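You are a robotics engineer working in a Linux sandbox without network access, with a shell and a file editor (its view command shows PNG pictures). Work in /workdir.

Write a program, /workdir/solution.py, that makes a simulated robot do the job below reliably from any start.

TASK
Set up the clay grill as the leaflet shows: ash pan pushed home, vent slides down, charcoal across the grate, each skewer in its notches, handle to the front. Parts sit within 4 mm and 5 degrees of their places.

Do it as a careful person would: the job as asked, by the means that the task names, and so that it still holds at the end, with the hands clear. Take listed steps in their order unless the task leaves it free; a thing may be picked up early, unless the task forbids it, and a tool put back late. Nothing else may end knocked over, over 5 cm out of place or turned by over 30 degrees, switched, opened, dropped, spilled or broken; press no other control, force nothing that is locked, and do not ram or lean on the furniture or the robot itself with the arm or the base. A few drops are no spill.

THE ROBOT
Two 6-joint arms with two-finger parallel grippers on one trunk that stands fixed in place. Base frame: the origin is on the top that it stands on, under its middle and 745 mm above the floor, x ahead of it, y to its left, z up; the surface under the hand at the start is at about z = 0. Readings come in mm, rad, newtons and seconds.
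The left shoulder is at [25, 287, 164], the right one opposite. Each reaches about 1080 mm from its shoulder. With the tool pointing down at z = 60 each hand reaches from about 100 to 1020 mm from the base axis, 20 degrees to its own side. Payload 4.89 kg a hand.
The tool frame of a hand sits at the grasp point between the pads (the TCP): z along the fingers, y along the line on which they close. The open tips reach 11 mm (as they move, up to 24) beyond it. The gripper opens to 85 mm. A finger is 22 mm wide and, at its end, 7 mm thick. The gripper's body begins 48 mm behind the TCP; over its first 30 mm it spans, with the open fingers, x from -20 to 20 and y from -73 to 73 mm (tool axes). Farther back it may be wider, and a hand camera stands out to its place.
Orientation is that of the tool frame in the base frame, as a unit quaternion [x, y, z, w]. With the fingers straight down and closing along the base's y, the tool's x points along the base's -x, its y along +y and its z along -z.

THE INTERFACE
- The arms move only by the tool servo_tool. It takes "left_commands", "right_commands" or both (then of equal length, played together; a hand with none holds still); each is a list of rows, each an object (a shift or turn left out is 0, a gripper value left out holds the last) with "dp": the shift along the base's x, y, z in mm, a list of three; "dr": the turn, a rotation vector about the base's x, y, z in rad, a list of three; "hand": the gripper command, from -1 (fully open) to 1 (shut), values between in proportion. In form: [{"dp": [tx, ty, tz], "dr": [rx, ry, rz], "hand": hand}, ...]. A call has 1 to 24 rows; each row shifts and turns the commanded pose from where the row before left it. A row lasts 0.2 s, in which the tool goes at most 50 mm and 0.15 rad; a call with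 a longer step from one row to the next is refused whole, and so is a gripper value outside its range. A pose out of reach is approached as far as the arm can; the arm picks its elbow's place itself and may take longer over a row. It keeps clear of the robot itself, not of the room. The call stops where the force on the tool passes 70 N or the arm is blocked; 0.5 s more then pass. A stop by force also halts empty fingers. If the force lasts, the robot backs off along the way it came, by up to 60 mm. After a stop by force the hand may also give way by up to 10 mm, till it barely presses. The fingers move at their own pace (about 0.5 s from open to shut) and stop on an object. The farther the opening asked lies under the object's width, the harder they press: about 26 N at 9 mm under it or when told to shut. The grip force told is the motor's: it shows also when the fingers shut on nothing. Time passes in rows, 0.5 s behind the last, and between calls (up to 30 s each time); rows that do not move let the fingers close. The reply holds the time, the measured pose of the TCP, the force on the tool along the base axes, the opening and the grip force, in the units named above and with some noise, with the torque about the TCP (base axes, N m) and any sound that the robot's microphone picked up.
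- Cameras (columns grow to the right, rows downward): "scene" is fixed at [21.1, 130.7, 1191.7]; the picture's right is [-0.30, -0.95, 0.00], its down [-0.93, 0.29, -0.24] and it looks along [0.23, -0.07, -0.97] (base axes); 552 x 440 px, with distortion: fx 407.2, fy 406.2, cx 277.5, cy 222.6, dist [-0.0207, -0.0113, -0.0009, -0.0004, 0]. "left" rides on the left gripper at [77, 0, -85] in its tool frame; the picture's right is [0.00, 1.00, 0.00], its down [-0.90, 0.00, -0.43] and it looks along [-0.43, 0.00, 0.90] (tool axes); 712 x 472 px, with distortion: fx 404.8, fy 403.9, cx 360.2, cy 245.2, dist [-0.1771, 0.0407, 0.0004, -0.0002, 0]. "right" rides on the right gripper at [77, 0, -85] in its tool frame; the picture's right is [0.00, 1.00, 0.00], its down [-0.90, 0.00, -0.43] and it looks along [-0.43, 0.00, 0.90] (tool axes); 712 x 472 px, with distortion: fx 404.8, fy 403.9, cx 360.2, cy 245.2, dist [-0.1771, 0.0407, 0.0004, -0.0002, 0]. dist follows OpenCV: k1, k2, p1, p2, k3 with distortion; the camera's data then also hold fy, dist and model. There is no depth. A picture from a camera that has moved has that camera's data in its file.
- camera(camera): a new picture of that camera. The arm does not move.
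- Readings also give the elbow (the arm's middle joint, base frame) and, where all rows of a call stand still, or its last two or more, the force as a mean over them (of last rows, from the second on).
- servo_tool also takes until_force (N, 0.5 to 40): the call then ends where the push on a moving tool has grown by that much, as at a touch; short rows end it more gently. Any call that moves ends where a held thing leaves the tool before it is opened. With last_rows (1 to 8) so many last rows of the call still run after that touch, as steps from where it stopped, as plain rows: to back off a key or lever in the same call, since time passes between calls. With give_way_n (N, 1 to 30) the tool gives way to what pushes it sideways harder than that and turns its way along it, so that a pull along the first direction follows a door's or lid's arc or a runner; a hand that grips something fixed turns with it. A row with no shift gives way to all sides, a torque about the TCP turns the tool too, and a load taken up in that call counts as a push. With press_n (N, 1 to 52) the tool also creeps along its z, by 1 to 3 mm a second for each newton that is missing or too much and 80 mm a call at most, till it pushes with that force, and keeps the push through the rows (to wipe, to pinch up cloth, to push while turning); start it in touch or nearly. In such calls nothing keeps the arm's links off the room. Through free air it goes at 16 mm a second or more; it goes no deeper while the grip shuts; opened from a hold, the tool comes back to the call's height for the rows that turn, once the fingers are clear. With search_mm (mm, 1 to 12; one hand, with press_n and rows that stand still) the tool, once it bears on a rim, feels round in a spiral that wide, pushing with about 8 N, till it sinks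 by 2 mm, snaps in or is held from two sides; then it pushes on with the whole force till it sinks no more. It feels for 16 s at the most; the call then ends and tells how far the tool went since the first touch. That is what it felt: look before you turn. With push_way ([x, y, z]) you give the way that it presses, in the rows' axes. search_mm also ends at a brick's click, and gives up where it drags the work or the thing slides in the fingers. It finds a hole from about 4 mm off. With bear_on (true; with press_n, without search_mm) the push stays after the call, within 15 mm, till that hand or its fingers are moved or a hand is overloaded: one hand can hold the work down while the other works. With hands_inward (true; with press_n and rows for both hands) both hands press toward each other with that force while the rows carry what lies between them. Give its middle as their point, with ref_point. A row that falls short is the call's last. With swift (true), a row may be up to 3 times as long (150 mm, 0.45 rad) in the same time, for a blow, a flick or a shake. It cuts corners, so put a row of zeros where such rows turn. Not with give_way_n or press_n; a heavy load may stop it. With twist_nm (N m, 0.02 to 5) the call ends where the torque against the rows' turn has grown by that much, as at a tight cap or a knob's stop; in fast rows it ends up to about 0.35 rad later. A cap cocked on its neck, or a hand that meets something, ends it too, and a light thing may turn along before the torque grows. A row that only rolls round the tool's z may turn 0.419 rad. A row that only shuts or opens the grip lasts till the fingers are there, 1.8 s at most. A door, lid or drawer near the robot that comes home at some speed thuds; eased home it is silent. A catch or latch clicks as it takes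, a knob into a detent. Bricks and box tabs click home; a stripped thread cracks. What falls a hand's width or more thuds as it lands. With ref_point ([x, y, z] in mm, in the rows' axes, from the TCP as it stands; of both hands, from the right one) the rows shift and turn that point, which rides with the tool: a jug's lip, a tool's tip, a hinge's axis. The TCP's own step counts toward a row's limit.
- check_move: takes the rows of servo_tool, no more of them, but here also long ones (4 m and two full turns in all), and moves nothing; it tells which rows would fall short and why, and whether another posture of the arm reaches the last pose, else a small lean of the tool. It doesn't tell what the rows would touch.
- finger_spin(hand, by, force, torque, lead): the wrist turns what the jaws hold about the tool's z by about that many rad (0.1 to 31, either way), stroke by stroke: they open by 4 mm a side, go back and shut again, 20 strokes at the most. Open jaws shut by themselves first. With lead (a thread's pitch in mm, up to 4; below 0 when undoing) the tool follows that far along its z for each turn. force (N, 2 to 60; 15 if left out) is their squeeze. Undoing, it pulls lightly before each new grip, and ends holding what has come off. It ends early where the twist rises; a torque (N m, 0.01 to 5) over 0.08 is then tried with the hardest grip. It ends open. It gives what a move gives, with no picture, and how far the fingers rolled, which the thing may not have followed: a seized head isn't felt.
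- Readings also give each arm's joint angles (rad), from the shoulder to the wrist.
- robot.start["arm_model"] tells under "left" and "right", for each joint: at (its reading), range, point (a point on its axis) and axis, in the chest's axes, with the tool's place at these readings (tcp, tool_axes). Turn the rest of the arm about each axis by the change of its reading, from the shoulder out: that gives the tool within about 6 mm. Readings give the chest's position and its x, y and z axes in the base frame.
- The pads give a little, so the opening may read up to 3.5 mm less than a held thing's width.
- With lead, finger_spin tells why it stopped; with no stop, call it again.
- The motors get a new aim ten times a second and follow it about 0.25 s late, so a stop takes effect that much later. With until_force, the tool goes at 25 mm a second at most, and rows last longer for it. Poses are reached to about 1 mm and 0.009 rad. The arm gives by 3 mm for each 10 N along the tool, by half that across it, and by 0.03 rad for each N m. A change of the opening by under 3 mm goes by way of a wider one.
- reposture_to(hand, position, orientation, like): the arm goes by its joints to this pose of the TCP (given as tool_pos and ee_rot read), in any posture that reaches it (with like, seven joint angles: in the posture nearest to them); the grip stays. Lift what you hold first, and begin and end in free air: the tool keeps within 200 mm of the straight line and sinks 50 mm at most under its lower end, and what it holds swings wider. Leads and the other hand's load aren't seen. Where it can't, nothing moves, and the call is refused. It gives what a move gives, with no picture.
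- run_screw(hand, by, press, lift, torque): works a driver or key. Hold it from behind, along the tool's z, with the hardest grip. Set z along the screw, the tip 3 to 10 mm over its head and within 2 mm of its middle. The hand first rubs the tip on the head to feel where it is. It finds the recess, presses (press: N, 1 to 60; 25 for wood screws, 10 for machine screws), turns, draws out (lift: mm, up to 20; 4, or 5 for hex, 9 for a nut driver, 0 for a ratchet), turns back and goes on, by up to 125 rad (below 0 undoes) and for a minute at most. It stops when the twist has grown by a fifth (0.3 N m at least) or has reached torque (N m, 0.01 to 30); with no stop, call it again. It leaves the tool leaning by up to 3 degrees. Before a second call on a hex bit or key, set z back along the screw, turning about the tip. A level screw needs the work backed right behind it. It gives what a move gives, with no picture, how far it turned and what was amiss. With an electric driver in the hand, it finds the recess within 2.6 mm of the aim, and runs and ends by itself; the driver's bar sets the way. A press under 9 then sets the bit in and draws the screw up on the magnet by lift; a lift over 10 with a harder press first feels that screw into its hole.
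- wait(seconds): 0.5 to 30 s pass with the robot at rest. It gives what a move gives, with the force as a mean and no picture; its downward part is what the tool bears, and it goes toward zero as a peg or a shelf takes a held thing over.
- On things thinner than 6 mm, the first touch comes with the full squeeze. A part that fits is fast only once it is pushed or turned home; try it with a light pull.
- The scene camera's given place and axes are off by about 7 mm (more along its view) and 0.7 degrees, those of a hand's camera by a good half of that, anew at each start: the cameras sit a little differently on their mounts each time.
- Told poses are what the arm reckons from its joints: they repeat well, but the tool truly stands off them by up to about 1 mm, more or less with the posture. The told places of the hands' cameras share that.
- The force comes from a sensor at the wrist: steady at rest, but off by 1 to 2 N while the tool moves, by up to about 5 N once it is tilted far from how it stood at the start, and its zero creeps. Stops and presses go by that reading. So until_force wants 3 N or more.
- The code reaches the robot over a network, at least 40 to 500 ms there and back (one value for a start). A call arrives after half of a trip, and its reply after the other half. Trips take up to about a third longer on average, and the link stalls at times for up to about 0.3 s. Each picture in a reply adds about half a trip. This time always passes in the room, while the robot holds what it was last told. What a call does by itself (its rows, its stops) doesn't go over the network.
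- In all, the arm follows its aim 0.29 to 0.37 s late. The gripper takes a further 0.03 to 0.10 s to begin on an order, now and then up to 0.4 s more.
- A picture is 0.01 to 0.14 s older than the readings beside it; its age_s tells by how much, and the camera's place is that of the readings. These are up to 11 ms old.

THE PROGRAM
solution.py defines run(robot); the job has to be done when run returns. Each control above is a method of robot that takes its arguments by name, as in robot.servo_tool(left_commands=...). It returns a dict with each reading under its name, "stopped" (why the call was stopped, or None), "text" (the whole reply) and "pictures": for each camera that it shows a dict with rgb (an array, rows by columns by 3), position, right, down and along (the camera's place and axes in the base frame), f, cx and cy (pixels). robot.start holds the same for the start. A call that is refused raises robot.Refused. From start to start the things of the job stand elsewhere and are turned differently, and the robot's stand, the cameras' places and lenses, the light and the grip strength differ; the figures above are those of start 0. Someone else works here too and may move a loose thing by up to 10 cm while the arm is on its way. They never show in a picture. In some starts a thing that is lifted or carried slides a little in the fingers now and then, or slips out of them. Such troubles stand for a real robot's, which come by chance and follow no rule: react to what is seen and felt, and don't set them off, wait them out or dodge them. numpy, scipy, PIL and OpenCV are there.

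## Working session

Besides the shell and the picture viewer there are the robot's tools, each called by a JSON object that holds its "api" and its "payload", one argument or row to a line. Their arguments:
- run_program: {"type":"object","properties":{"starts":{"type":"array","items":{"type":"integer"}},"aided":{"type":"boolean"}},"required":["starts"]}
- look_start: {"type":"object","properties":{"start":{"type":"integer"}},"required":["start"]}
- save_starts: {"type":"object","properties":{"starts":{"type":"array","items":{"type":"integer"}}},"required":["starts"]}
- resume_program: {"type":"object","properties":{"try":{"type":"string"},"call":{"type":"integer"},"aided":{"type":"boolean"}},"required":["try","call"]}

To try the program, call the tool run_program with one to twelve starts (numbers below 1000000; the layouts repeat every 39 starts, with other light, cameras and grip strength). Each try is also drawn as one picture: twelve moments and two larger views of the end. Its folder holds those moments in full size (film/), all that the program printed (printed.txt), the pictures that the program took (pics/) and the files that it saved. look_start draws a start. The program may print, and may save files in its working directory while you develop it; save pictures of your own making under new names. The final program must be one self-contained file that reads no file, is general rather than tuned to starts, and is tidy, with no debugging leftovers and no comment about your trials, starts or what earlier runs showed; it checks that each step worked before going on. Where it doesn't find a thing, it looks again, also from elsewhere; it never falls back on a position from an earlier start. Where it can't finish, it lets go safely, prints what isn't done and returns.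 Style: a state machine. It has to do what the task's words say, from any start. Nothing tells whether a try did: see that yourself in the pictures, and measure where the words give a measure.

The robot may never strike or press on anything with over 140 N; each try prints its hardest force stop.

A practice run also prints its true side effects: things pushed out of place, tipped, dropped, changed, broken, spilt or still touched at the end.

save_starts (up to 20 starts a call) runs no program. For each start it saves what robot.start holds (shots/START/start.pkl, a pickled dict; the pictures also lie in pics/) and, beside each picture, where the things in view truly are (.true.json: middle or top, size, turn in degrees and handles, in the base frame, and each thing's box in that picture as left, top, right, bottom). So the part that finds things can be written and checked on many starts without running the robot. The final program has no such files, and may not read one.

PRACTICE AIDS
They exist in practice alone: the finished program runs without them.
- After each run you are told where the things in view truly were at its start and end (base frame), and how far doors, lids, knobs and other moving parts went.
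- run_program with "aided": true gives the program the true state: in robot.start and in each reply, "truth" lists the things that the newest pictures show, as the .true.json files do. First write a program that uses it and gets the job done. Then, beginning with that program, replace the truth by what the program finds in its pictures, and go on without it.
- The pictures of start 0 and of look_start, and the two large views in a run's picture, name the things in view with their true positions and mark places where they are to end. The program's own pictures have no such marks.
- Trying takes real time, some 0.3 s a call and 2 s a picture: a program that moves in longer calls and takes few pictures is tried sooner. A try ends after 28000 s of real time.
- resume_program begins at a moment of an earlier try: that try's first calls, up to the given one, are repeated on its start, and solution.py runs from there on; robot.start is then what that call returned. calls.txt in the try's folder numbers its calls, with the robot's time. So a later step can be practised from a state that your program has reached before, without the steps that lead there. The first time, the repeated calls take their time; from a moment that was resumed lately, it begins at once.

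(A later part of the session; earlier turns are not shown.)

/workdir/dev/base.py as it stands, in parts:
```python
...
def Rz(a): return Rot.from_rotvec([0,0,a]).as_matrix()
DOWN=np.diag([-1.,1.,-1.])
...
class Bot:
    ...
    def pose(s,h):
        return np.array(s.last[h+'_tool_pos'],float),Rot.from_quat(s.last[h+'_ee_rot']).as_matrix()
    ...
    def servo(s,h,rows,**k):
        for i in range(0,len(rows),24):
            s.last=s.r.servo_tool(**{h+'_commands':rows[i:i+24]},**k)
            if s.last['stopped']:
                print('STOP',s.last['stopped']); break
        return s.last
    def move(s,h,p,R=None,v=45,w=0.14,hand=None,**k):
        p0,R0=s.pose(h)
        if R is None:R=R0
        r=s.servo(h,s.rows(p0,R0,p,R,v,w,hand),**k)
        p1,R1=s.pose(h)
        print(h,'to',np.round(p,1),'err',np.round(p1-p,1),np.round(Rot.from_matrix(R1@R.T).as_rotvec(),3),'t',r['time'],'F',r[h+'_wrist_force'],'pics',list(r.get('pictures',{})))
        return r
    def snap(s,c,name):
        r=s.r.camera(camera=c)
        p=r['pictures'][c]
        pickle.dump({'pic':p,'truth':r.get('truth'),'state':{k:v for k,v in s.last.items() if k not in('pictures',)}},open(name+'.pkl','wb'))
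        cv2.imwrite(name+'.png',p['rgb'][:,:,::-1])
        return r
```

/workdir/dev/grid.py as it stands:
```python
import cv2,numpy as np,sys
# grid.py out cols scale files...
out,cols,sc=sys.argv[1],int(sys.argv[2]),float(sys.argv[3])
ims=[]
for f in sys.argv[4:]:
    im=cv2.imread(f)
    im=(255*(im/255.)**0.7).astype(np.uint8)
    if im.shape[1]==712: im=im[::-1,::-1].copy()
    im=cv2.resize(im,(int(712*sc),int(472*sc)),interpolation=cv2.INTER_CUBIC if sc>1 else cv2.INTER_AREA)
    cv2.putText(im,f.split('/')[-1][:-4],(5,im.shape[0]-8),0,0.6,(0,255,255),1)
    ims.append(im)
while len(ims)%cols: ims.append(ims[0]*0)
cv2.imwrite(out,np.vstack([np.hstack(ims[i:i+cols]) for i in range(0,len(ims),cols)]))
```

View /workdir/dev/a.png

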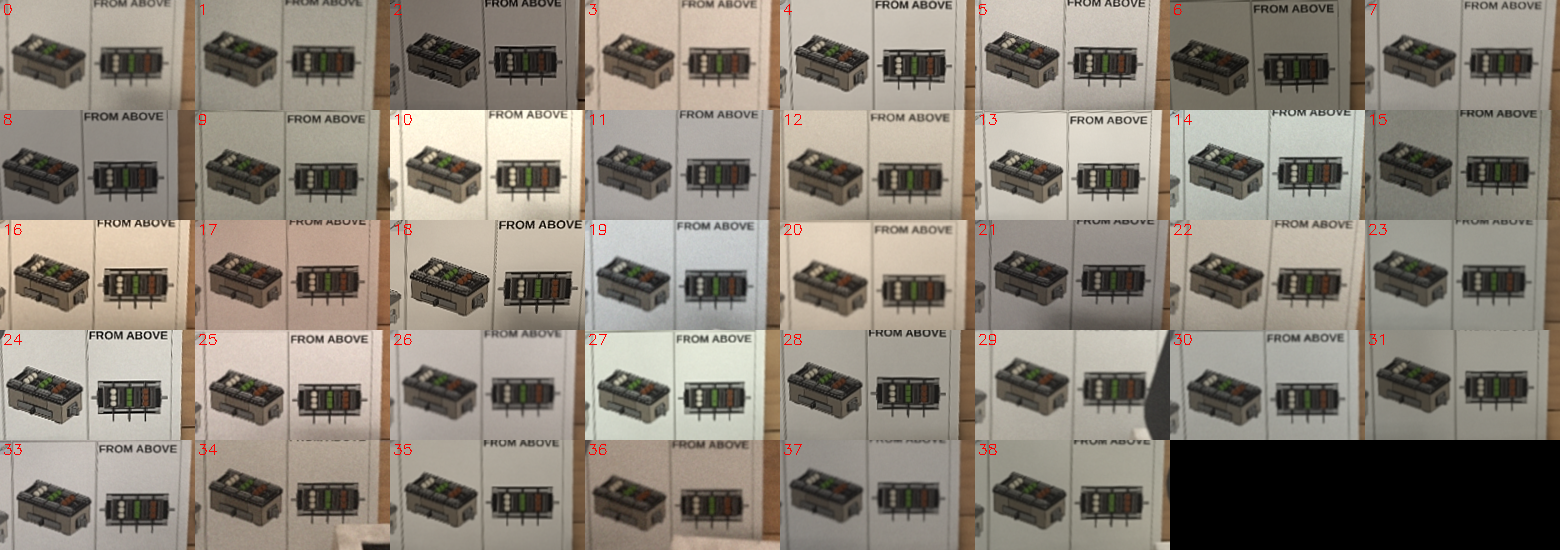

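View /workdir/dev/b.png

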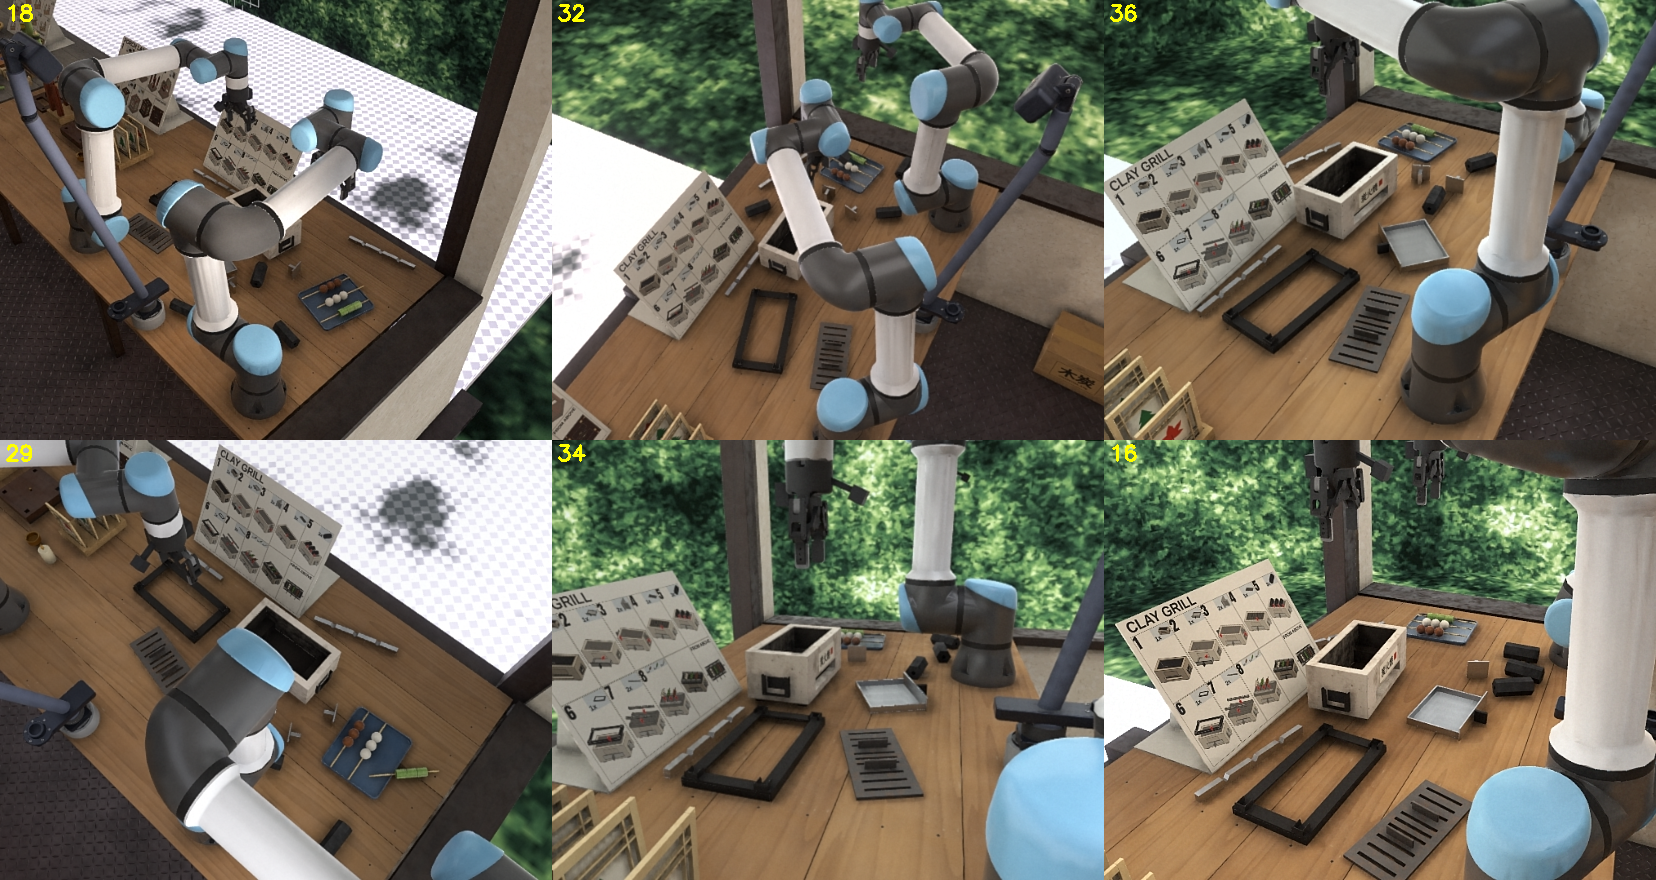

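```bash
cd /workdir
cat > dev/e4.py <<'E'
def run(robot):
    b=Bot(robot)
    tip=lambda g:24.2-57.15+math.sqrt(57.15**2-((g-10)/2)**2)
    def test(h,name,c,yaw,loc,gyaw,tilt,width,opening,lift=40,squeeze=1):
        G=Rz(math.radians(yaw));R=G@Rz(math.radians(gyaw))@Rot.from_rotvec([0,-math.radians(tilt),0]).as_matrix()@DOWN
        p=np.array([*c,0.])+G@np.array(loc,float)-R[:,2]*tip(width)
        p0,_=b.pose(h);b.move(h,[p0[0],p0[1],200]);b.move(h,[p[0],p[1],200],R,hand=1-opening/42.5)
        b.move(h,p+[0,0,45],R);b.move(h,p,R,until_force=8)
        a=robot.wait(seconds=0.5)
        r=b.servo(h,[{'hand':squeeze},{},{}]);print('##',name,'gap',r[h+'_finger_gap'],r[h+'_grasp_force'],r[h+'_wrist_force'])
        b.snap(h,name+'_0')
        b.move(h,p+[0,0,lift],R,v=10)
        r=robot.wait(seconds=1.5)
        print('##',name,'dF',np.round(np.array(r[h+'_wrist_force'])-a[h+'_wrist_force'],2),'dT',np.round(np.array(r[h+'_ft_torque'])-a[h+'_ft_torque'],3),r[h+'_finger_gap'],r.get(h+'_mean force'))
        b.last=r;r=b.snap(h,name+'_1');print('##',[t for t in r['truth'] if t['name'].startswith(name.split('-')[0])])
        r=b.move(h,p,R,v=10);print('##',r[h+'_wrist_force'])
        b.servo(h,[{'hand':1-opening/42.5},{},{}]);b.move(h,p+[0,0,45],R)
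    b.move('left',[400,300,250])
    for i in range(6):
        r=b.servo('left',[{'dp':[0,0,-10.]}]);print('##',r['left_tool_pos'],r['left_ee_rot'])
    test('left','fire',(272.2,330.9),-109.1,(0,0,8),90,0,77,85)
    test('left','fire-b',(272.2,330.9),-109.1,(-36.7,0,8),90,0,4,25)
    test('left','ash',(300.6,62),-88.7,(0,-55,8),90,30,8,30)
    b.move('left',[300,200,200])
    r=b.snap('left','x');r=b.snap('scene','y');t=[t for t in r['truth'] if t['name']=='rim frame'][0]
    test('left','rim',t['centre'][:2],t['yaw'],(0,60.5,2),180,0,22,45)
    test('left','clay',(467.1,39.4),-94.7,(0,-58.5,115-40),0,0,18,45,lift=25)
    b.move('left',[400,60,220]);b.move('left',[400,400,300],DOWN)
    test('right','meat',(449,-251),-95,(0,-60,10),90,0,4,22)
    test('right','vent',(371.6,-149.6),-76.3,(6,0,12),180,15,10,30)
    test('right','notch',(672.4,-141.4),136.4,(0,0,4),180,0,12,35)
    test('right','char',(242,-293),156,(0,0,12),-90,0,41,60)
E
cat dev/base.py dev/e4.py > solution.py
```

```text
(no output)
```

{"api": "run_program", "payload": {
  "starts": [1],
  "aided": true
}}

```text
start 1: the program ran to its end; ended at 186 s after 129 calls; force stops 0; side effects: none; picture: runs/007_start1/film.png
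truly, at the start (base frame, mm): clay grill middle [467.0, 40.0, 58.0], turned -95.0 degrees; ash pan middle [300.0, 62.0, 15.0], turned -89.0 degrees; fire grate middle [272.0, 331.0, 11.0], turned -109.0 degrees; charcoal log middle [242.0, -293.0, 18.0], turned 156.0 degrees; charcoal log middle [179.0, 118.0, 18.0], turned -170.0 degrees; charcoal log middle [256.0, -444.0, 18.0], turned 36.0 degrees; vent slide middle [372.0, -150.0, 22.0], turned -76.0 degrees; vent slide middle [505.0, -157.0, 22.0], turned 116.0 degrees; rim frame middle [449.0, 367.0, 13.0], turned 91.0 degrees; notched bar middle [566.0, 341.0, 8.0], turned -91.0 degrees; notched bar middle [672.0, -141.0, 8.0], turned 136.0 degrees; dumpling skewer middle [444.0, -303.0, 18.0], turned -95.0 degrees; leek skewer middle [439.0, -354.0, 16.0], turned -95.0 degrees; meatball skewer middle [449.0, -251.0, 18.0], turned -95.0 degrees; leaflet middle [690.0, 276.0, 133.0], turned -89.0 degrees; square dish middle [446.0, -303.0, 6.0], turned -95.0 degrees
truly, at the end (base frame, mm): clay grill middle [467.0, 40.0, 58.0], turned -95.0 degrees; ash pan middle [301.0, 62.0, 15.0], turned -89.0 degrees; fire grate middle [272.0, 331.0, 11.0], turned -109.0 degrees; charcoal log middle [236.0, -291.0, 18.0], turned 159.0 degrees; charcoal log middle [179.0, 118.0, 18.0], turned -170.0 degrees; charcoal log middle [256.0, -444.0, 18.0], turned 36.0 degrees; vent slide middle [371.0, -149.0, 22.0], turned -76.0 degrees; vent slide middle [505.0, -157.0, 22.0], turned 116.0 degrees; rim frame middle [449.0, 367.0, 13.0], turned 91.0 degrees; notched bar middle [566.0, 341.0, 8.0], turned -91.0 degrees; notched bar middle [672.0, -142.0, 8.0], turned 137.0 degrees; dumpling skewer middle [444.0,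 -303.0, 18.0], turned -95.0 degrees; leek skewer middle [439.0, -354.0, 16.0], turned -95.0 degrees; meatball skewer middle [448.0, -251.0, 18.0], turned -95.0 degrees; square dish middle [446.0, -303.0, 6.0], turned -95.0 degrees; leaflet middle [690.0, 276.0, 133.0], turned -89.0 degrees
ics []
right to [ 672.4 -141.4  200. ] err [0.3 1.3 0.9] [-0.001  0.003 -0.002] t 151.0 F [0.2, 0.2, -0.2] pics []
right to [ 672.4 -141.4   73.2] err [ 0.1 -0.4  0.1] [0.001 0.002 0.001] t 152.4 F [0.1, -0.2, -0.2] pics []
right to [ 672.4 -141.4   28.2] err [-0.7  0.3  0.2] [0.001 0.002 0.001] t 155.0 F [0.3, 0.2, 0.0] pics []
## notch gap 12.0 24.7 [0.1, 0.4, 0.3]
right to [ 672.4 -141.4   68.2] err [ 0.5 -0.6 -0.6] [0.001 0.002 0.001] t 159.6 F [0.1, 0.1, -1.5] pics []
## notch dF [-0.3 -0.1 -1.6] dT [ 0.02 -0.03 -0.01] 12.0 [0.3, -0.01, -1.6]
## [{'name': 'notched bar', 'centre': [566.0, 341.0, 8.0], 'size': [246.0, 12.0, 16.0], 'yaw': -91.0, 'tilt': 0, 'foot_top_z': [0.0, 16.0]}, {'name': 'notched bar', 'centre': [673.0, -142.0, 47.0], 'size': [246.0, 12.0, 16.0], 'yaw': 137.0, 'tilt': 1, 'foot_top_z': [39.0, 55.0]}]
right to [ 672.4 -141.4   28.2] err [-0.1  0.   0.7] [ 0.    -0.004  0.003] t 163.5 F [0.5, 0.0, -0.2] pics []
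## [0.5, 0.0, -0.2]
right to [ 672.4 -141.4   73.2] err [-0.4 -0.2 -1.2] [-0.    -0.006 -0.005] t 166.1 F [0.0, 0.6, -0.5] pics []
right to [ 672.  -141.6  200. ] err [0.1 0.3 0.6] [0. 0. 0.] t 167.5 F [0.2, 0.2, -0.3] pics []
right to [ 242. -293.  200.] err [0.5 0.9 0. ] [-0.001 -0.006  0.003] t 171.1 F [0.6, 0.3, -0.3] pics []
right to [ 242.  -293.    79.1] err [-0.2 -0.9  1. ] [-0.003  0.008 -0.006] t 172.4 F [0.4, -0.2, 0.2] pics []
right to [ 242.  -293.    34.1] err [ 0.4 -0.3 21.6] [-0.003  0.005  0.003] t 174.4 F [0.5, 0.2, 0.2] pics []
## char gap 0.0 14.7 [0.7, -0.2, 9.7]
STOP stopped in row 2 (right hand): the held thing left the tool; the commanded pose is now the measured one
right to [ 242.  -293.    74.1] err [ -0.9   0.4 -11.5] [-0.003  0.005  0.003] t 178.7 F [0.3, 0.1, 0.1] pics []
## char dF [-0.7 -0.4 -0.3] dT [ 0.05 -0.1   0.  ] 0.0 [0.08, 0.14, 0.15]
## [{'name': 'charcoal log', 'centre': [236.0, -291.0, 18.0], 'size': [41.0, 84.0, 36.0], 'yaw': 159.0, 'tilt': 0, 'foot_top_z': [0.0, 36.0]}, {'name': 'charcoal log', 'centre': [179.0, 118.0, 18.0], 'size': [41.0, 84.0, 36.0], 'yaw': -170.0, 'tilt': 0, 'foot_top_z': [0.0, 36.0]}, {'name': 'charcoal log', 'centre': [256.0, -444.0, 18.0], 'size': [41.0, 84.0, 36.0], 'yaw': 36.0, 'tilt': 0, 'foot_top_z': [0.0, 36.0]}]
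right to [ 242.  -293.    34.1] err [-0.2  0.5 25.4] [-0.003  0.005  0.003] t 182.2 F [-2.3, -1.6, 10.9] pics []
## [-2.3, -1.6, 10.9]
right to [ 242.  -293.    79.1] err [-1.1 -0.4 -3.5] [-0.002  0.003  0.003] t 185.8 F [0.6, -0.2, -0.2] pics []
```

```bash
cd /workdir/runs/007_start1; grep -E "##|STOP" printed.txt | sed "s/'size': [^]]*], //g" | cut -c1-330; python3 ../../dev/grid.py ../../dev/a.png 3 0.8 fire_1.png fire-b_1.png ash_1.png rim_1.png clay_1.png meat_1.png vent_1.png notch_1.png char_1.png
```

```text
## [399.6, 300.0, 240.3] [0.0, 1.0, 0.0, 0.0]
## [399.8, 300.0, 229.5] [0.0, 1.0, 0.0, 0.0]
## [399.8, 300.2, 219.8] [0.0, 1.0, 0.0, 0.0]
## [399.7, 300.0, 210.0] [0.0, 1.0, 0.0, 0.0]
## [399.8, 299.9, 200.2] [0.0, 1.0, 0.0, 0.0]
## [400.2, 299.8, 189.7] [0.0, 1.0, 0.0, 0.0]
## fire gap 0.0 20.5 [0.1, -0.2, 0.2]
## fire dF [ 0.   0.4 -0.6] dT [-0.03  0.   -0.04] 0.0 [0.16, -0.06, -0.13]
## [{'name': 'fire grate', 'centre': [272.0, 331.0, 11.0], 'yaw': -109.0, 'tilt': 0, 'foot_top_z': [0.0, 22.0]}]
## [-0.3, -0.4, 0.3]
## fire-b gap 0.0 19.6 [0.1, -0.7, 0.6]
## fire-b dF [-0.7  0.6 -0.5] dT [-0.1  -0.05 -0.04] 0.0 [-0.33, -0.21, 0.01]
## [{'name': 'fire grate', 'centre': [272.0, 331.0, 11.0], 'yaw': -109.0, 'tilt': 0, 'foot_top_z': [0.0, 22.0]}]
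## [-0.1, -0.7, 0.5]
## ash gap 8.1 24.6 [-1.1, -0.4, 1.3]
## ash dF [ 0.  -0.1 -1.9] dT [0.01 0.06 0.  ] 8.1 [-0.45, -0.23, -1.31]
## [{'name': 'ash pan', 'centre': [300.0, 62.0, 55.0], 'yaw': -89.0, 'tilt': 0, 'foot_top_z': [39.0, 70.0]}]
## [-0.2, -0.1, 0.0]
## rim gap 22.1 24.7 [-0.5, -0.6, 0.9]
## rim dF [-0.2 -0.3 -5.2] dT [ 0.06  0.17 -0.02] 22.1 [-0.31, -0.35, -4.39]
## [{'name': 'rim frame', 'centre': [450.0, 368.0, 52.0], 'yaw': 91.0, 'tilt': 0, 'foot_top_z': [40.0, 65.0]}]
## [-0.2, 0.0, -2.7]
## clay gap 17.9 24.4 [-0.6, 0.5, 2.2]
## clay dF [  0.3  -0.3 -18.7] dT [ 0.11  1.11 -0.04] 20.8 [-0.09, -0.23, -18.44]
## [{'name': 'clay grill', 'centre': [463.0, 41.0, 76.0], 'yaw': -95.0, 'tilt': 5, 'foot_top_z': [12.0, 140.0]}]
## [-3.2, 1.1, -10.8]
## meat gap 3.1 19.5 [-0.4, 0.2, 0.1]
## meat dF [ 0.5  0.3 -1.1] dT [-0.05  0.11 -0.02] 3.1 [0.27, 0.28, -1.0]
## [{'name': 'meatball skewer', 'centre': [449.0, -251.0, 58.0], 'yaw': -95.0, 'tilt': 0, 'foot_top_z': [45.0, 72.0]}]
## [0.8, -0.1, 1.2]
## vent gap 9.9 24.8 [0.4, -0.2, 0.5]
## vent dF [ 0.4 -0.2 -1.3] dT [0.05 0.07 0.  ] 9.9 [0.33, -0.5, -0.57]
## [{'name': 'vent slide', 'centre': [372.0, -150.0, 63.0], 'yaw': -76.0, 'tilt': 0, 'foot_top_z': [41.0, 85.0]}, {'name': 'vent slide', 'centre': [505.0, -157.0, 22.0], 'yaw': 116.0, 'tilt': 0, 'foot_top_z': [0.0, 44.0]}]
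## [0.2, -0.3, 1.1]
## notch gap 12.0 24.7 [0.1, 0.4, 0.3]
## notch dF [-0.3 -0.1 -1.6] dT [ 0.02 -0.03 -0.01] 12.0 [0.3, -0.01, -1.6]
## [{'name': 'notched bar', 'centre': [566.0, 341.0, 8.0], 'yaw': -91.0, 'tilt': 0, 'foot_top_z': [0.0, 16.0]}, {'name': 'notched bar', 'centre': [673.0, -142.0, 47.0], 'yaw': 137.0, 'tilt': 1, 'foot_top_z': [39.0, 55.0]}]
## [0.5, 0.0, -0.2]
## char gap 0.0 14.7 [0.7, -0.2, 9.7]
STOP stopped in row 2 (right hand): the held thing left the tool; the commanded pose is now the measured one
## char dF [-0.7 -0.4 -0.3] dT [ 0.05 -0.1   0.  ] 0.0 [0.08, 0.14, 0.15]
## [{'name': 'charcoal log', 'centre': [236.0, -291.0, 18.0], 'yaw': 159.0, 'tilt': 0, 'foot_top_z': [0.0, 36.0]}, {'name': 'charcoal log', 'centre': [179.0, 118.0, 18.0], 'yaw': -170.0, 'tilt': 0, 'foot_top_z': [0.0, 36.0]}, {'name': 'charcoal log', 'centre': [256.0, -444.0, 18.0], 'yaw': 36.0, 'tilt': 0, 'foot_top_z': [0.0, 36
## [-2.3, -1.6, 10.9]
```

View /workdir/dev/a.png

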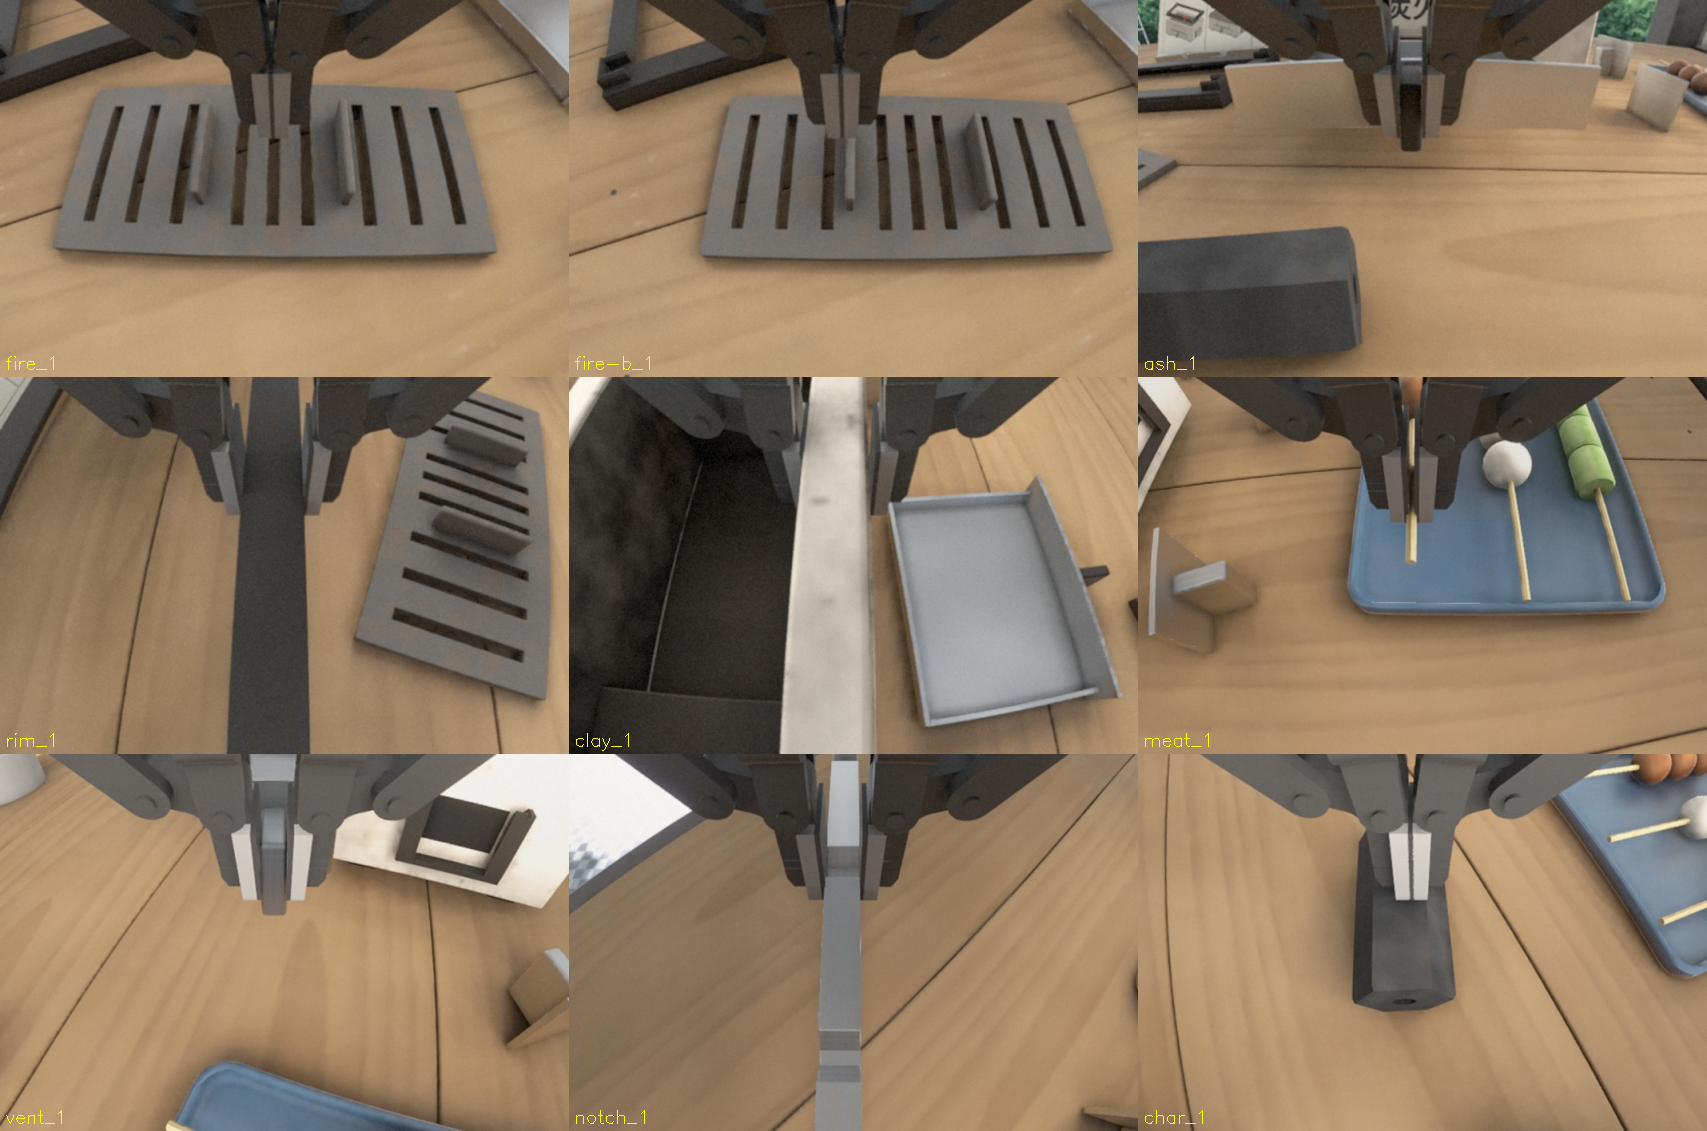

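```bash
cd /workdir
mkdir -p dev/src; cat > dev/src/10_geometry.py <<'E'
"""Sets up the clay grill as its leaflet shows.

The hand cameras survey the table, and each part is found by fitting its outline to the
pictures. A state machine then takes the leaflet's steps in order. For each part it plans a
grip that clears the room, looks again, grips, measures the part in the hand, seats it by
touch and checks the result. Lengths are in mm, angles in rad and poses are 4 x 4 matrices.
"""
import itertools
import math
from collections import Counter, namedtuple

import cv2
import numpy as np
from scipy.ndimage import maximum_filter1d
from scipy.spatial.transform import Rotation

# ------------------------------------------------------------------------------- geometry

X, Y, Z = np.eye(3)
DEG = math.pi / 180


def shift(x=0.0, y=0.0, z=0.0):
    pose = np.eye(4)
    pose[:3, 3] = x, y, z
    return pose


def turn(axis, angle):
    pose = np.eye(4)
    pose[:3, :3] = cv2.Rodrigues(np.asarray(axis, float) * angle)[0]
    return pose


def standing(x, y, yaw, z=0.0):
    return shift(x, y, z) @ turn(Z, yaw)


def nudge(step):
    """The pose for a step of three shifts and a rotation vector."""
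    return shift(*step[:3]) @ turn(step[3:6], 1.0)


def inverse(pose):
    back = np.eye(4)
    back[:3, :3] = pose[:3, :3].T
    back[:3, 3] = -pose[:3, :3].T @ pose[:3, 3]
    return back


def moved(pose, points):
    return np.asarray(points, float) @ pose[:3, :3].T + pose[:3, 3]


def yaw_of(pose):
    return math.atan2(pose[1, 0], pose[0, 0])


def wrapped(angle):
    return (angle + math.pi) % (2 * math.pi) - math.pi


def difference(start, end):
    """The shift and the rotation vector that lead from one pose to another, in base axes."""
    spin = Rotation.from_matrix(end[:3, :3] @ start[:3, :3].T).as_rotvec()
    return end[:3, 3] - start[:3, 3], spin


def apart(first, second):
    """The distance and the angle between two poses."""
    return tuple(float(np.linalg.norm(part)) for part in difference(first, second))


def between(start, end, share):
    step, spin = difference(start, end)
    pose = turn(spin, share) @ start
    pose[:3, 3] = start[:3, 3] + share * step
    return pose


def unit(vectors):
    return vectors / np.maximum(np.linalg.norm(vectors, axis=-1, keepdims=True), 1e-9)


def beads(start, end, radius, count):
    """Balls (x, y, z, radius) strung evenly along a line."""
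    share = np.linspace(0, 1, count)[:, None]
    return np.c_[(1 - share) * start + share * end, np.full(count, float(radius))]


def moved_balls(pose, balls):
    return np.c_[moved(pose, balls[:, :3]), balls[:, 3]]


def ball_gap(first, second):
    """The least distance between two sets of balls."""
    a, b = first[:, :3], second[:, :3]
    square = (a * a).sum(1)[:, None] + (b * b).sum(1) - 2 * a @ b.T
    return float((np.sqrt(square.clip(0)) - first[:, 3:] - second[:, 3]).min())


class Solid:
    """A union of boxes, each a pose and three half sizes."""

    def __init__(self, poses=(), halves=()):
        self.poses = np.array(poses, float).reshape(-1, 4, 4)
        self.halves = np.array(halves, float).reshape(-1, 3)

    def __add__(self, other):
        return Solid(np.r_[self.poses, other.poses], np.r_[self.halves, other.halves])

    def at(self, pose):
        return Solid(pose @ self.poses, self.halves)

    def grown(self, margin):
        return Solid(self.poses, self.halves + margin)

    def local(self, points):
        return (points - self.poses[:, None, :3, 3]) @ self.poses[:, :3, :3]

    def distance(self, points):
        """From each point to the nearest box; below zero inside."""
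        if not len(self.poses):
            return np.full(len(points), np.inf)
        over = np.abs(self.local(points)) - self.halves[:, None]
        outside = np.sqrt((over.clip(0) ** 2).sum(2))
        return (outside + over.max(2).clip(None, 0)).min(0)

    def gap(self, balls):
        return float((self.distance(balls[:, :3]) - balls[:, 3]).min())

    def crossed(self, eye, points):
        """Which of the lines from the eye to the points pass through a box."""
        hit = np.zeros(len(points), bool)
        rays = (points - eye).T
        for pose, half in zip(self.poses, self.halves):
            origin = (eye - pose[:3, 3]) @ pose[:3, :3]
            way = pose[:3, :3].T @ rays
            way[np.abs(way) < 1e-9] = 1e-9
            first, second = (-half - origin)[:, None] / way, (half - origin)[:, None] / way
            enter = np.minimum(first, second).max(0).clip(0)
            hit |= enter < np.maximum(first, second).min(0).clip(None, 1)
        return hit

    def edges(self):
        """The twelve edges of every box, as pairs of end points."""
        corners = np.array(list(itertools.product((-1, 1), repeat=3)))
        pairs = [(i, i + bit) for i in range(8) for bit in (1, 2, 4) if not i & bit]
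        return [moved(pose, corners[list(pair)] * half)
                for pose, half in zip(self.poses, self.halves) for pair in pairs]


def box(x, y, z):
    """A box from its three ranges; a single number stands for a range about zero."""
    spans = np.array([(-s, s) if np.isscalar(s) else sorted(s) for s in (x, y, z)], float)
    return Solid([shift(*spans.mean(1))], [(spans[:, 1] - spans[:, 0]) / 2])


def union(solids):
    return sum(solids, Solid())


def doubled(solid):
    """A solid together with its copy half a turn about z."""
    return solid + solid.at(turn(Z, math.pi))


def beam(start, end, half_width, half_depth=None, across=X):
    """A box laid along a line."""
    start, end = np.asarray(start, float), np.asarray(end, float)
    along = unit(end - start)
    side = np.cross(along, across)
    side = unit(side if np.linalg.norm(side) > 0.1 else np.cross(along, Y))
    pose = shift(*(start + end) / 2)
    pose[:3, :3] = np.c_[np.cross(side, along), side, along]
    return Solid([pose], [(half_width, half_depth or half_width, np.linalg.norm(end - start) / 2)])


E
cat > dev/src/30_arm.py <<'E'
# -------------------------------------------------------------------------- the robot's body

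FULL_GAP = 85.0
DOWN = turn(Y, math.pi)


def tip_reach(gap):
    """How far the finger tips stand beyond the grasp point; they swing on a link."""
    return math.sqrt(57.15 ** 2 - ((gap - 10) / 2) ** 2) - 32.95


def finger_joints(gap):
    """The finger tip's reach, and the ends of one finger's outer and inner link."""
    half, tip = gap / 2, tip_reach(gap)
    outer = np.array([[0, half + 24, tip - 45], [0, 56 + 0.1 * gap, -60 - 0.32 * gap]])
    inner = np.array([[0, half + 8, tip - 44], [0, 13, -70]])
    return tip, outer, inner


def finger_pads(gap):
    tip = tip_reach(gap)
    return doubled(box(11, (gap / 2, gap / 2 + 7), (tip - 37.5, tip)))


def finger_mounts(gap):
    """What carries the pads, as the hand's own camera has it in the way."""
    tip, outer, inner = finger_joints(gap)
    back = box(7.5, (gap / 2 + 7, gap / 2 + 13.5), (tip - 40, tip - 4))
    knuckle = box(14, (gap / 2, gap / 2 + 32), (tip - 56, tip - 37))
    return doubled(back + knuckle + beam(*outer, 14, 8) + beam(*inner, 19.5, 7))


def hand_balls(gap):
    """The gripper and its camera, in the tool frame."""
    tip, outer, inner = finger_joints(gap)
    half = gap / 2
    finger = [beads([x, half + 3.5, tip - 3.5], [x, half + 3.5, tip - 34], 3.5, 6)
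              for x in (-7.5, -2.5, 2.5, 7.5)]
    for side in (-1, 1):
        finger += [beads([4 * side, half + 9, tip - 11], [4 * side, half + 9, tip - 36], 4, 4),
                   beads(*(outer + 7 * side * X), 8, 5), beads(*(inner + 12 * side * X), 8, 4)]
    finger = np.vstack(finger)
    collar = [(26 * math.cos(a), 26 * math.sin(a), -114, 12) for a in np.arange(8) * math.pi / 4]
    body = [(0, 0, -68, 20), (0, 22, -85, 21), (0, -22, -85, 21), (0, 0, -138, 38),
            (81, 0, -98, 20), (52, 0, -117, 10), (-43, 0, -93, 16), (-43, 0, -110, 16)]
    return np.vstack([finger, finger * [1, -1, 1, 1], collar, body])


class Linkage:
    """Kinematics of one arm, with its elbow up and its wrist pointing outward."""

    def __init__(self, start, name):
        model = start["arm_model"][name]
        points = np.array(model["point"])
        self.side = 1 if name == "left" else -1
        self.base = points[0] + start["chest position"]
        self.limits = np.delete(np.array(model["range"]), 2, axis=0)
        across = np.array(model["axis"][1])
        flat = points - np.outer(points @ across, across)
        self.upper, self.fore = np.linalg.norm(flat[3:5] - flat[2:4], axis=1)
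        self.offset = abs((points[5] - points[0]) @ across)
        self.wrist = abs((points[6] - points[5]) @ model["axis"][5])
        self.hand = abs((model["tcp"] - points[5]) @ model["axis"][6])

    def skeleton(self, joints):
        """Elbow and wrist in the arm's plane, the ways across it and along the wrist, the tool."""
        heading = -self.side * joints[0]
        out = np.array([math.cos(heading), math.sin(heading), 0])
        across = np.array([-out[1], out[0], 0])
        leans = joints[1], joints[1] + joints[2], joints[1] + joints[2] - joints[3] + math.pi / 2
        upper, fore, along = (math.sin(lean) * out + math.cos(lean) * Z for lean in leans)
        elbow = self.base + self.upper * upper
        wrist = elbow + self.fore * fore
        inward = -self.side * across
        under = math.cos(leans[2]) * out - math.sin(leans[2]) * Z
        tool_z = math.sin(joints[4]) * under + math.cos(joints[4]) * inward
        aside = math.cos(joints[4]) * under - math.sin(joints[4]) * inward
        tool_x = -math.cos(joints[5]) * along - math.sin(joints[5]) * aside
        tool = shift(*(wrist + self.offset * inward + self.wrist * along + self.hand * tool_z))
        tool[:3, :3] = np.c_[tool_x, np.cross(tool_z, tool_x), tool_z]
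        return elbow, wrist, inward, along, tool

    def tool(self, joints):
        return self.skeleton(joints)[4]

    def solve(self, tool):
        """The joint angles for a tool pose, or None where it is out of reach."""
        tool_x, tool_z = tool[:3, 0], tool[:3, 2]
        centre = tool[:3, 3] - self.hand * tool_z - self.base
        radius = math.hypot(*centre[:2])
        if radius < self.offset + 20:
            return None
        heading = math.atan2(centre[1], centre[0]) + self.side * math.asin(self.offset / radius)
        out = np.array([math.cos(heading), math.sin(heading), 0])
        inward = self.side * np.array([out[1], -out[0], 0])
        if abs(tool_z @ inward) > 0.9:
            return None
        bend = math.acos(tool_z @ inward)
        lean = math.atan2(-tool_z[2], tool_z @ out)
        along = math.sin(lean) * out + math.cos(lean) * Z
        wrist = centre - self.wrist * along
        far, high = wrist @ out, wrist[2]
        cosine = (far ** 2 + high ** 2 - self.upper ** 2 - self.fore ** 2) / (2 * self.upper * self.fore)
        if abs(cosine) > 0.975:
            return None
        elbow = math.acos(cosine)
        shoulder = math.atan2(far, high) - math.atan2(
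            self.fore * math.sin(elbow), self.upper + self.fore * cosine)
        under = math.cos(lean) * out - math.sin(lean) * Z
        aside = math.cos(bend) * under - math.sin(bend) * inward
        joints = np.array([wrapped(-self.side * heading), shoulder, elbow,
                           shoulder + elbow - lean + math.pi / 2, bend,
                           math.atan2(-tool_x @ aside, -tool_x @ along)])
        within = (joints > self.limits[:, 0] + 0.06) & (joints < self.limits[:, 1] - 0.06)
        return joints if within.all() else None

    def links(self, joints):
        """Column, shoulder, upper arm, elbow, forearm and three wrist links: ends and radius."""
        elbow, wrist, inward, along, tool = self.skeleton(joints)
        base, corner = self.base, wrist + self.offset * inward
        centre = corner + self.wrist * along
        return [(base - 130 * Z, base + 20 * Z, 62), (base + 40 * inward, base + 158 * inward, 60),
                (base + 138 * inward, elbow + 138 * inward, 50),
                (elbow + 27 * inward, elbow + 147 * inward, 56),
                (elbow + 7 * inward, wrist + 7 * inward, 40),
                (wrist - 13 * inward, wrist + 127 * inward, 41),
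                (corner - 10 * along, centre + 10 * along, 41),
                (centre - 20 * tool[:3, 2], centre + 80 * tool[:3, 2], 41)]

    def balls(self, joints):
        """The links as balls, in three groups: column to upper arm, elbow and forearm, wrist."""
        strings = [beads(*link, count) for link, count in zip(self.links(joints), (4, 4, 12, 4, 12, 5, 4, 4))]
        return np.vstack(strings[:3]), np.vstack(strings[3:5]), np.vstack(strings[5:])

    def solid(self, joints):
        return union(beam(start, end, radius).grown([0, 0, 0.7 * radius])
                     for start, end, radius in self.links(joints))


def joint_angles(reply, name):
    return np.delete(np.array(reply[name + "_joint angles"], float), 2)


E
cat > dev/e5.py <<'E'
def run(robot):
    import pickle,re
    rng=np.random.default_rng(0);out=[]
    def rows_of(poses):
        return [dict(zip(('dp','dr'),(v.tolist() for v in difference(a,b)))) for a,b in zip(poses,poses[1:])]
    last=robot.start
    K={h:Linkage(robot.start,h) for h in('left','right')}
    def go(h,q,n=24):
        nonlocal last
        q0=joint_angles(last,h)
        last=robot.servo_tool(**{h+'_commands':rows_of([K[h].tool(q0+(q-q0)*t) for t in np.linspace(0,1,n+1)])})
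        print(h,np.round(joint_angles(last,h)-q,3),np.round(K[h].tool(joint_angles(last,h))[:3,3]-last[h+'_tool_pos'],1),last['stopped'])
    for h,o in(('right','left'),('left','right')):
        go(o,np.array([-0.9,-0.3,1.5,1.2,math.pi/2,0]))
        go(h,np.array([0,0,1.7,1.7,math.pi/2,0]))
        q0=joint_angles(last,h);k=K[h];n=0
        while n<220:
            r=rng.uniform(130,330);a=rng.uniform(-1.5,1.5)
            P=standing(k.base[0]+r*math.cos(a),k.base[1]+r*math.sin(a),rng.uniform(-3.1,3.1),rng.uniform(30,200))
            if n%2: P=P@turn(Y,rng.uniform(-0.7,0.7))@turn(X,rng.uniform(-.5,.5))
            q=k.solve(P@DOWN)
            if q is None: continue
            assert apart(k.tool(q),P@DOWN)[0]<0.01 and apart(k.tool(q),P@DOWN)[1]<1e-4
            n+=1
            rep=robot.check_move(**{h+'_commands':rows_of([k.tool(q0+(q-q0)*t) for t in np.linspace(0,1,21)])})
            out.append((h,q0,q,rep['text']))
            if n<4: print(rep)
    pickle.dump((robot.start,out),open('chk.pkl','wb'))
E
cat dev/src/10*.py dev/src/30*.py dev/e5.py > solution.py; python3 - <<'E'
import pickle,sys
sys.path.insert(0,'/workdir')
from solution import *
for s in (0,29):
  d=pickle.load(open(f'/workdir/shots/{s}/start.pkl','rb'))
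  for h in('left','right'):
    k=Linkage(d,h);q=joint_angles(d,h);t=k.tool(q);print(k.upper,k.fore,k.offset,k.wrist,k.hand,t[:3,3]-d[h+'_tool_pos'],Rotation.from_matrix(t[:3,:3]).as_quat().round(3),k.solve(t)-q)
E
```

```text
425.02771008654025 391.9793393706474 134.0058 100.03327000000002 242.05049 [-0.48389296 -0.06512869 -1.02970532] [ 0.001  1.     0.001 -0.002] [-3.33066907e-16  8.32667268e-17 -2.22044605e-16 -2.22044605e-16
  0.00000000e+00 -1.66533454e-16]
425.0271878490049 391.9726490347142 134.02059999999997 99.97525 242.02202 [ 0.11613948 -0.70712438  1.16092163] [0.001 1.    0.001 0.   ] [ 3.46944695e-17 -2.22044605e-16  4.44089210e-16  0.00000000e+00
  0.00000000e+00 -1.31838984e-16]
425.0123098525489 392.00545817126124 134.00944000000004 99.97573000000001 242.11418999999998 [-0.06743608 -0.35141102 -0.22448308] [-0.  1. -0.  0.] [ 2.22044605e-16 -1.11022302e-16  2.22044605e-16  0.00000000e+00
  0.00000000e+00 -1.11022302e-16]
425.0065585759162 391.91077961662427 133.95602000000002 99.93676000000009 241.99972 [-0.22651713  0.01973115 -0.72929289] [-0.     1.     0.001 -0.   ] [0.00000000e+00 2.08166817e-17 0.00000000e+00 0.00000000e+00
 0.00000000e+00 0.00000000e+00]
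```

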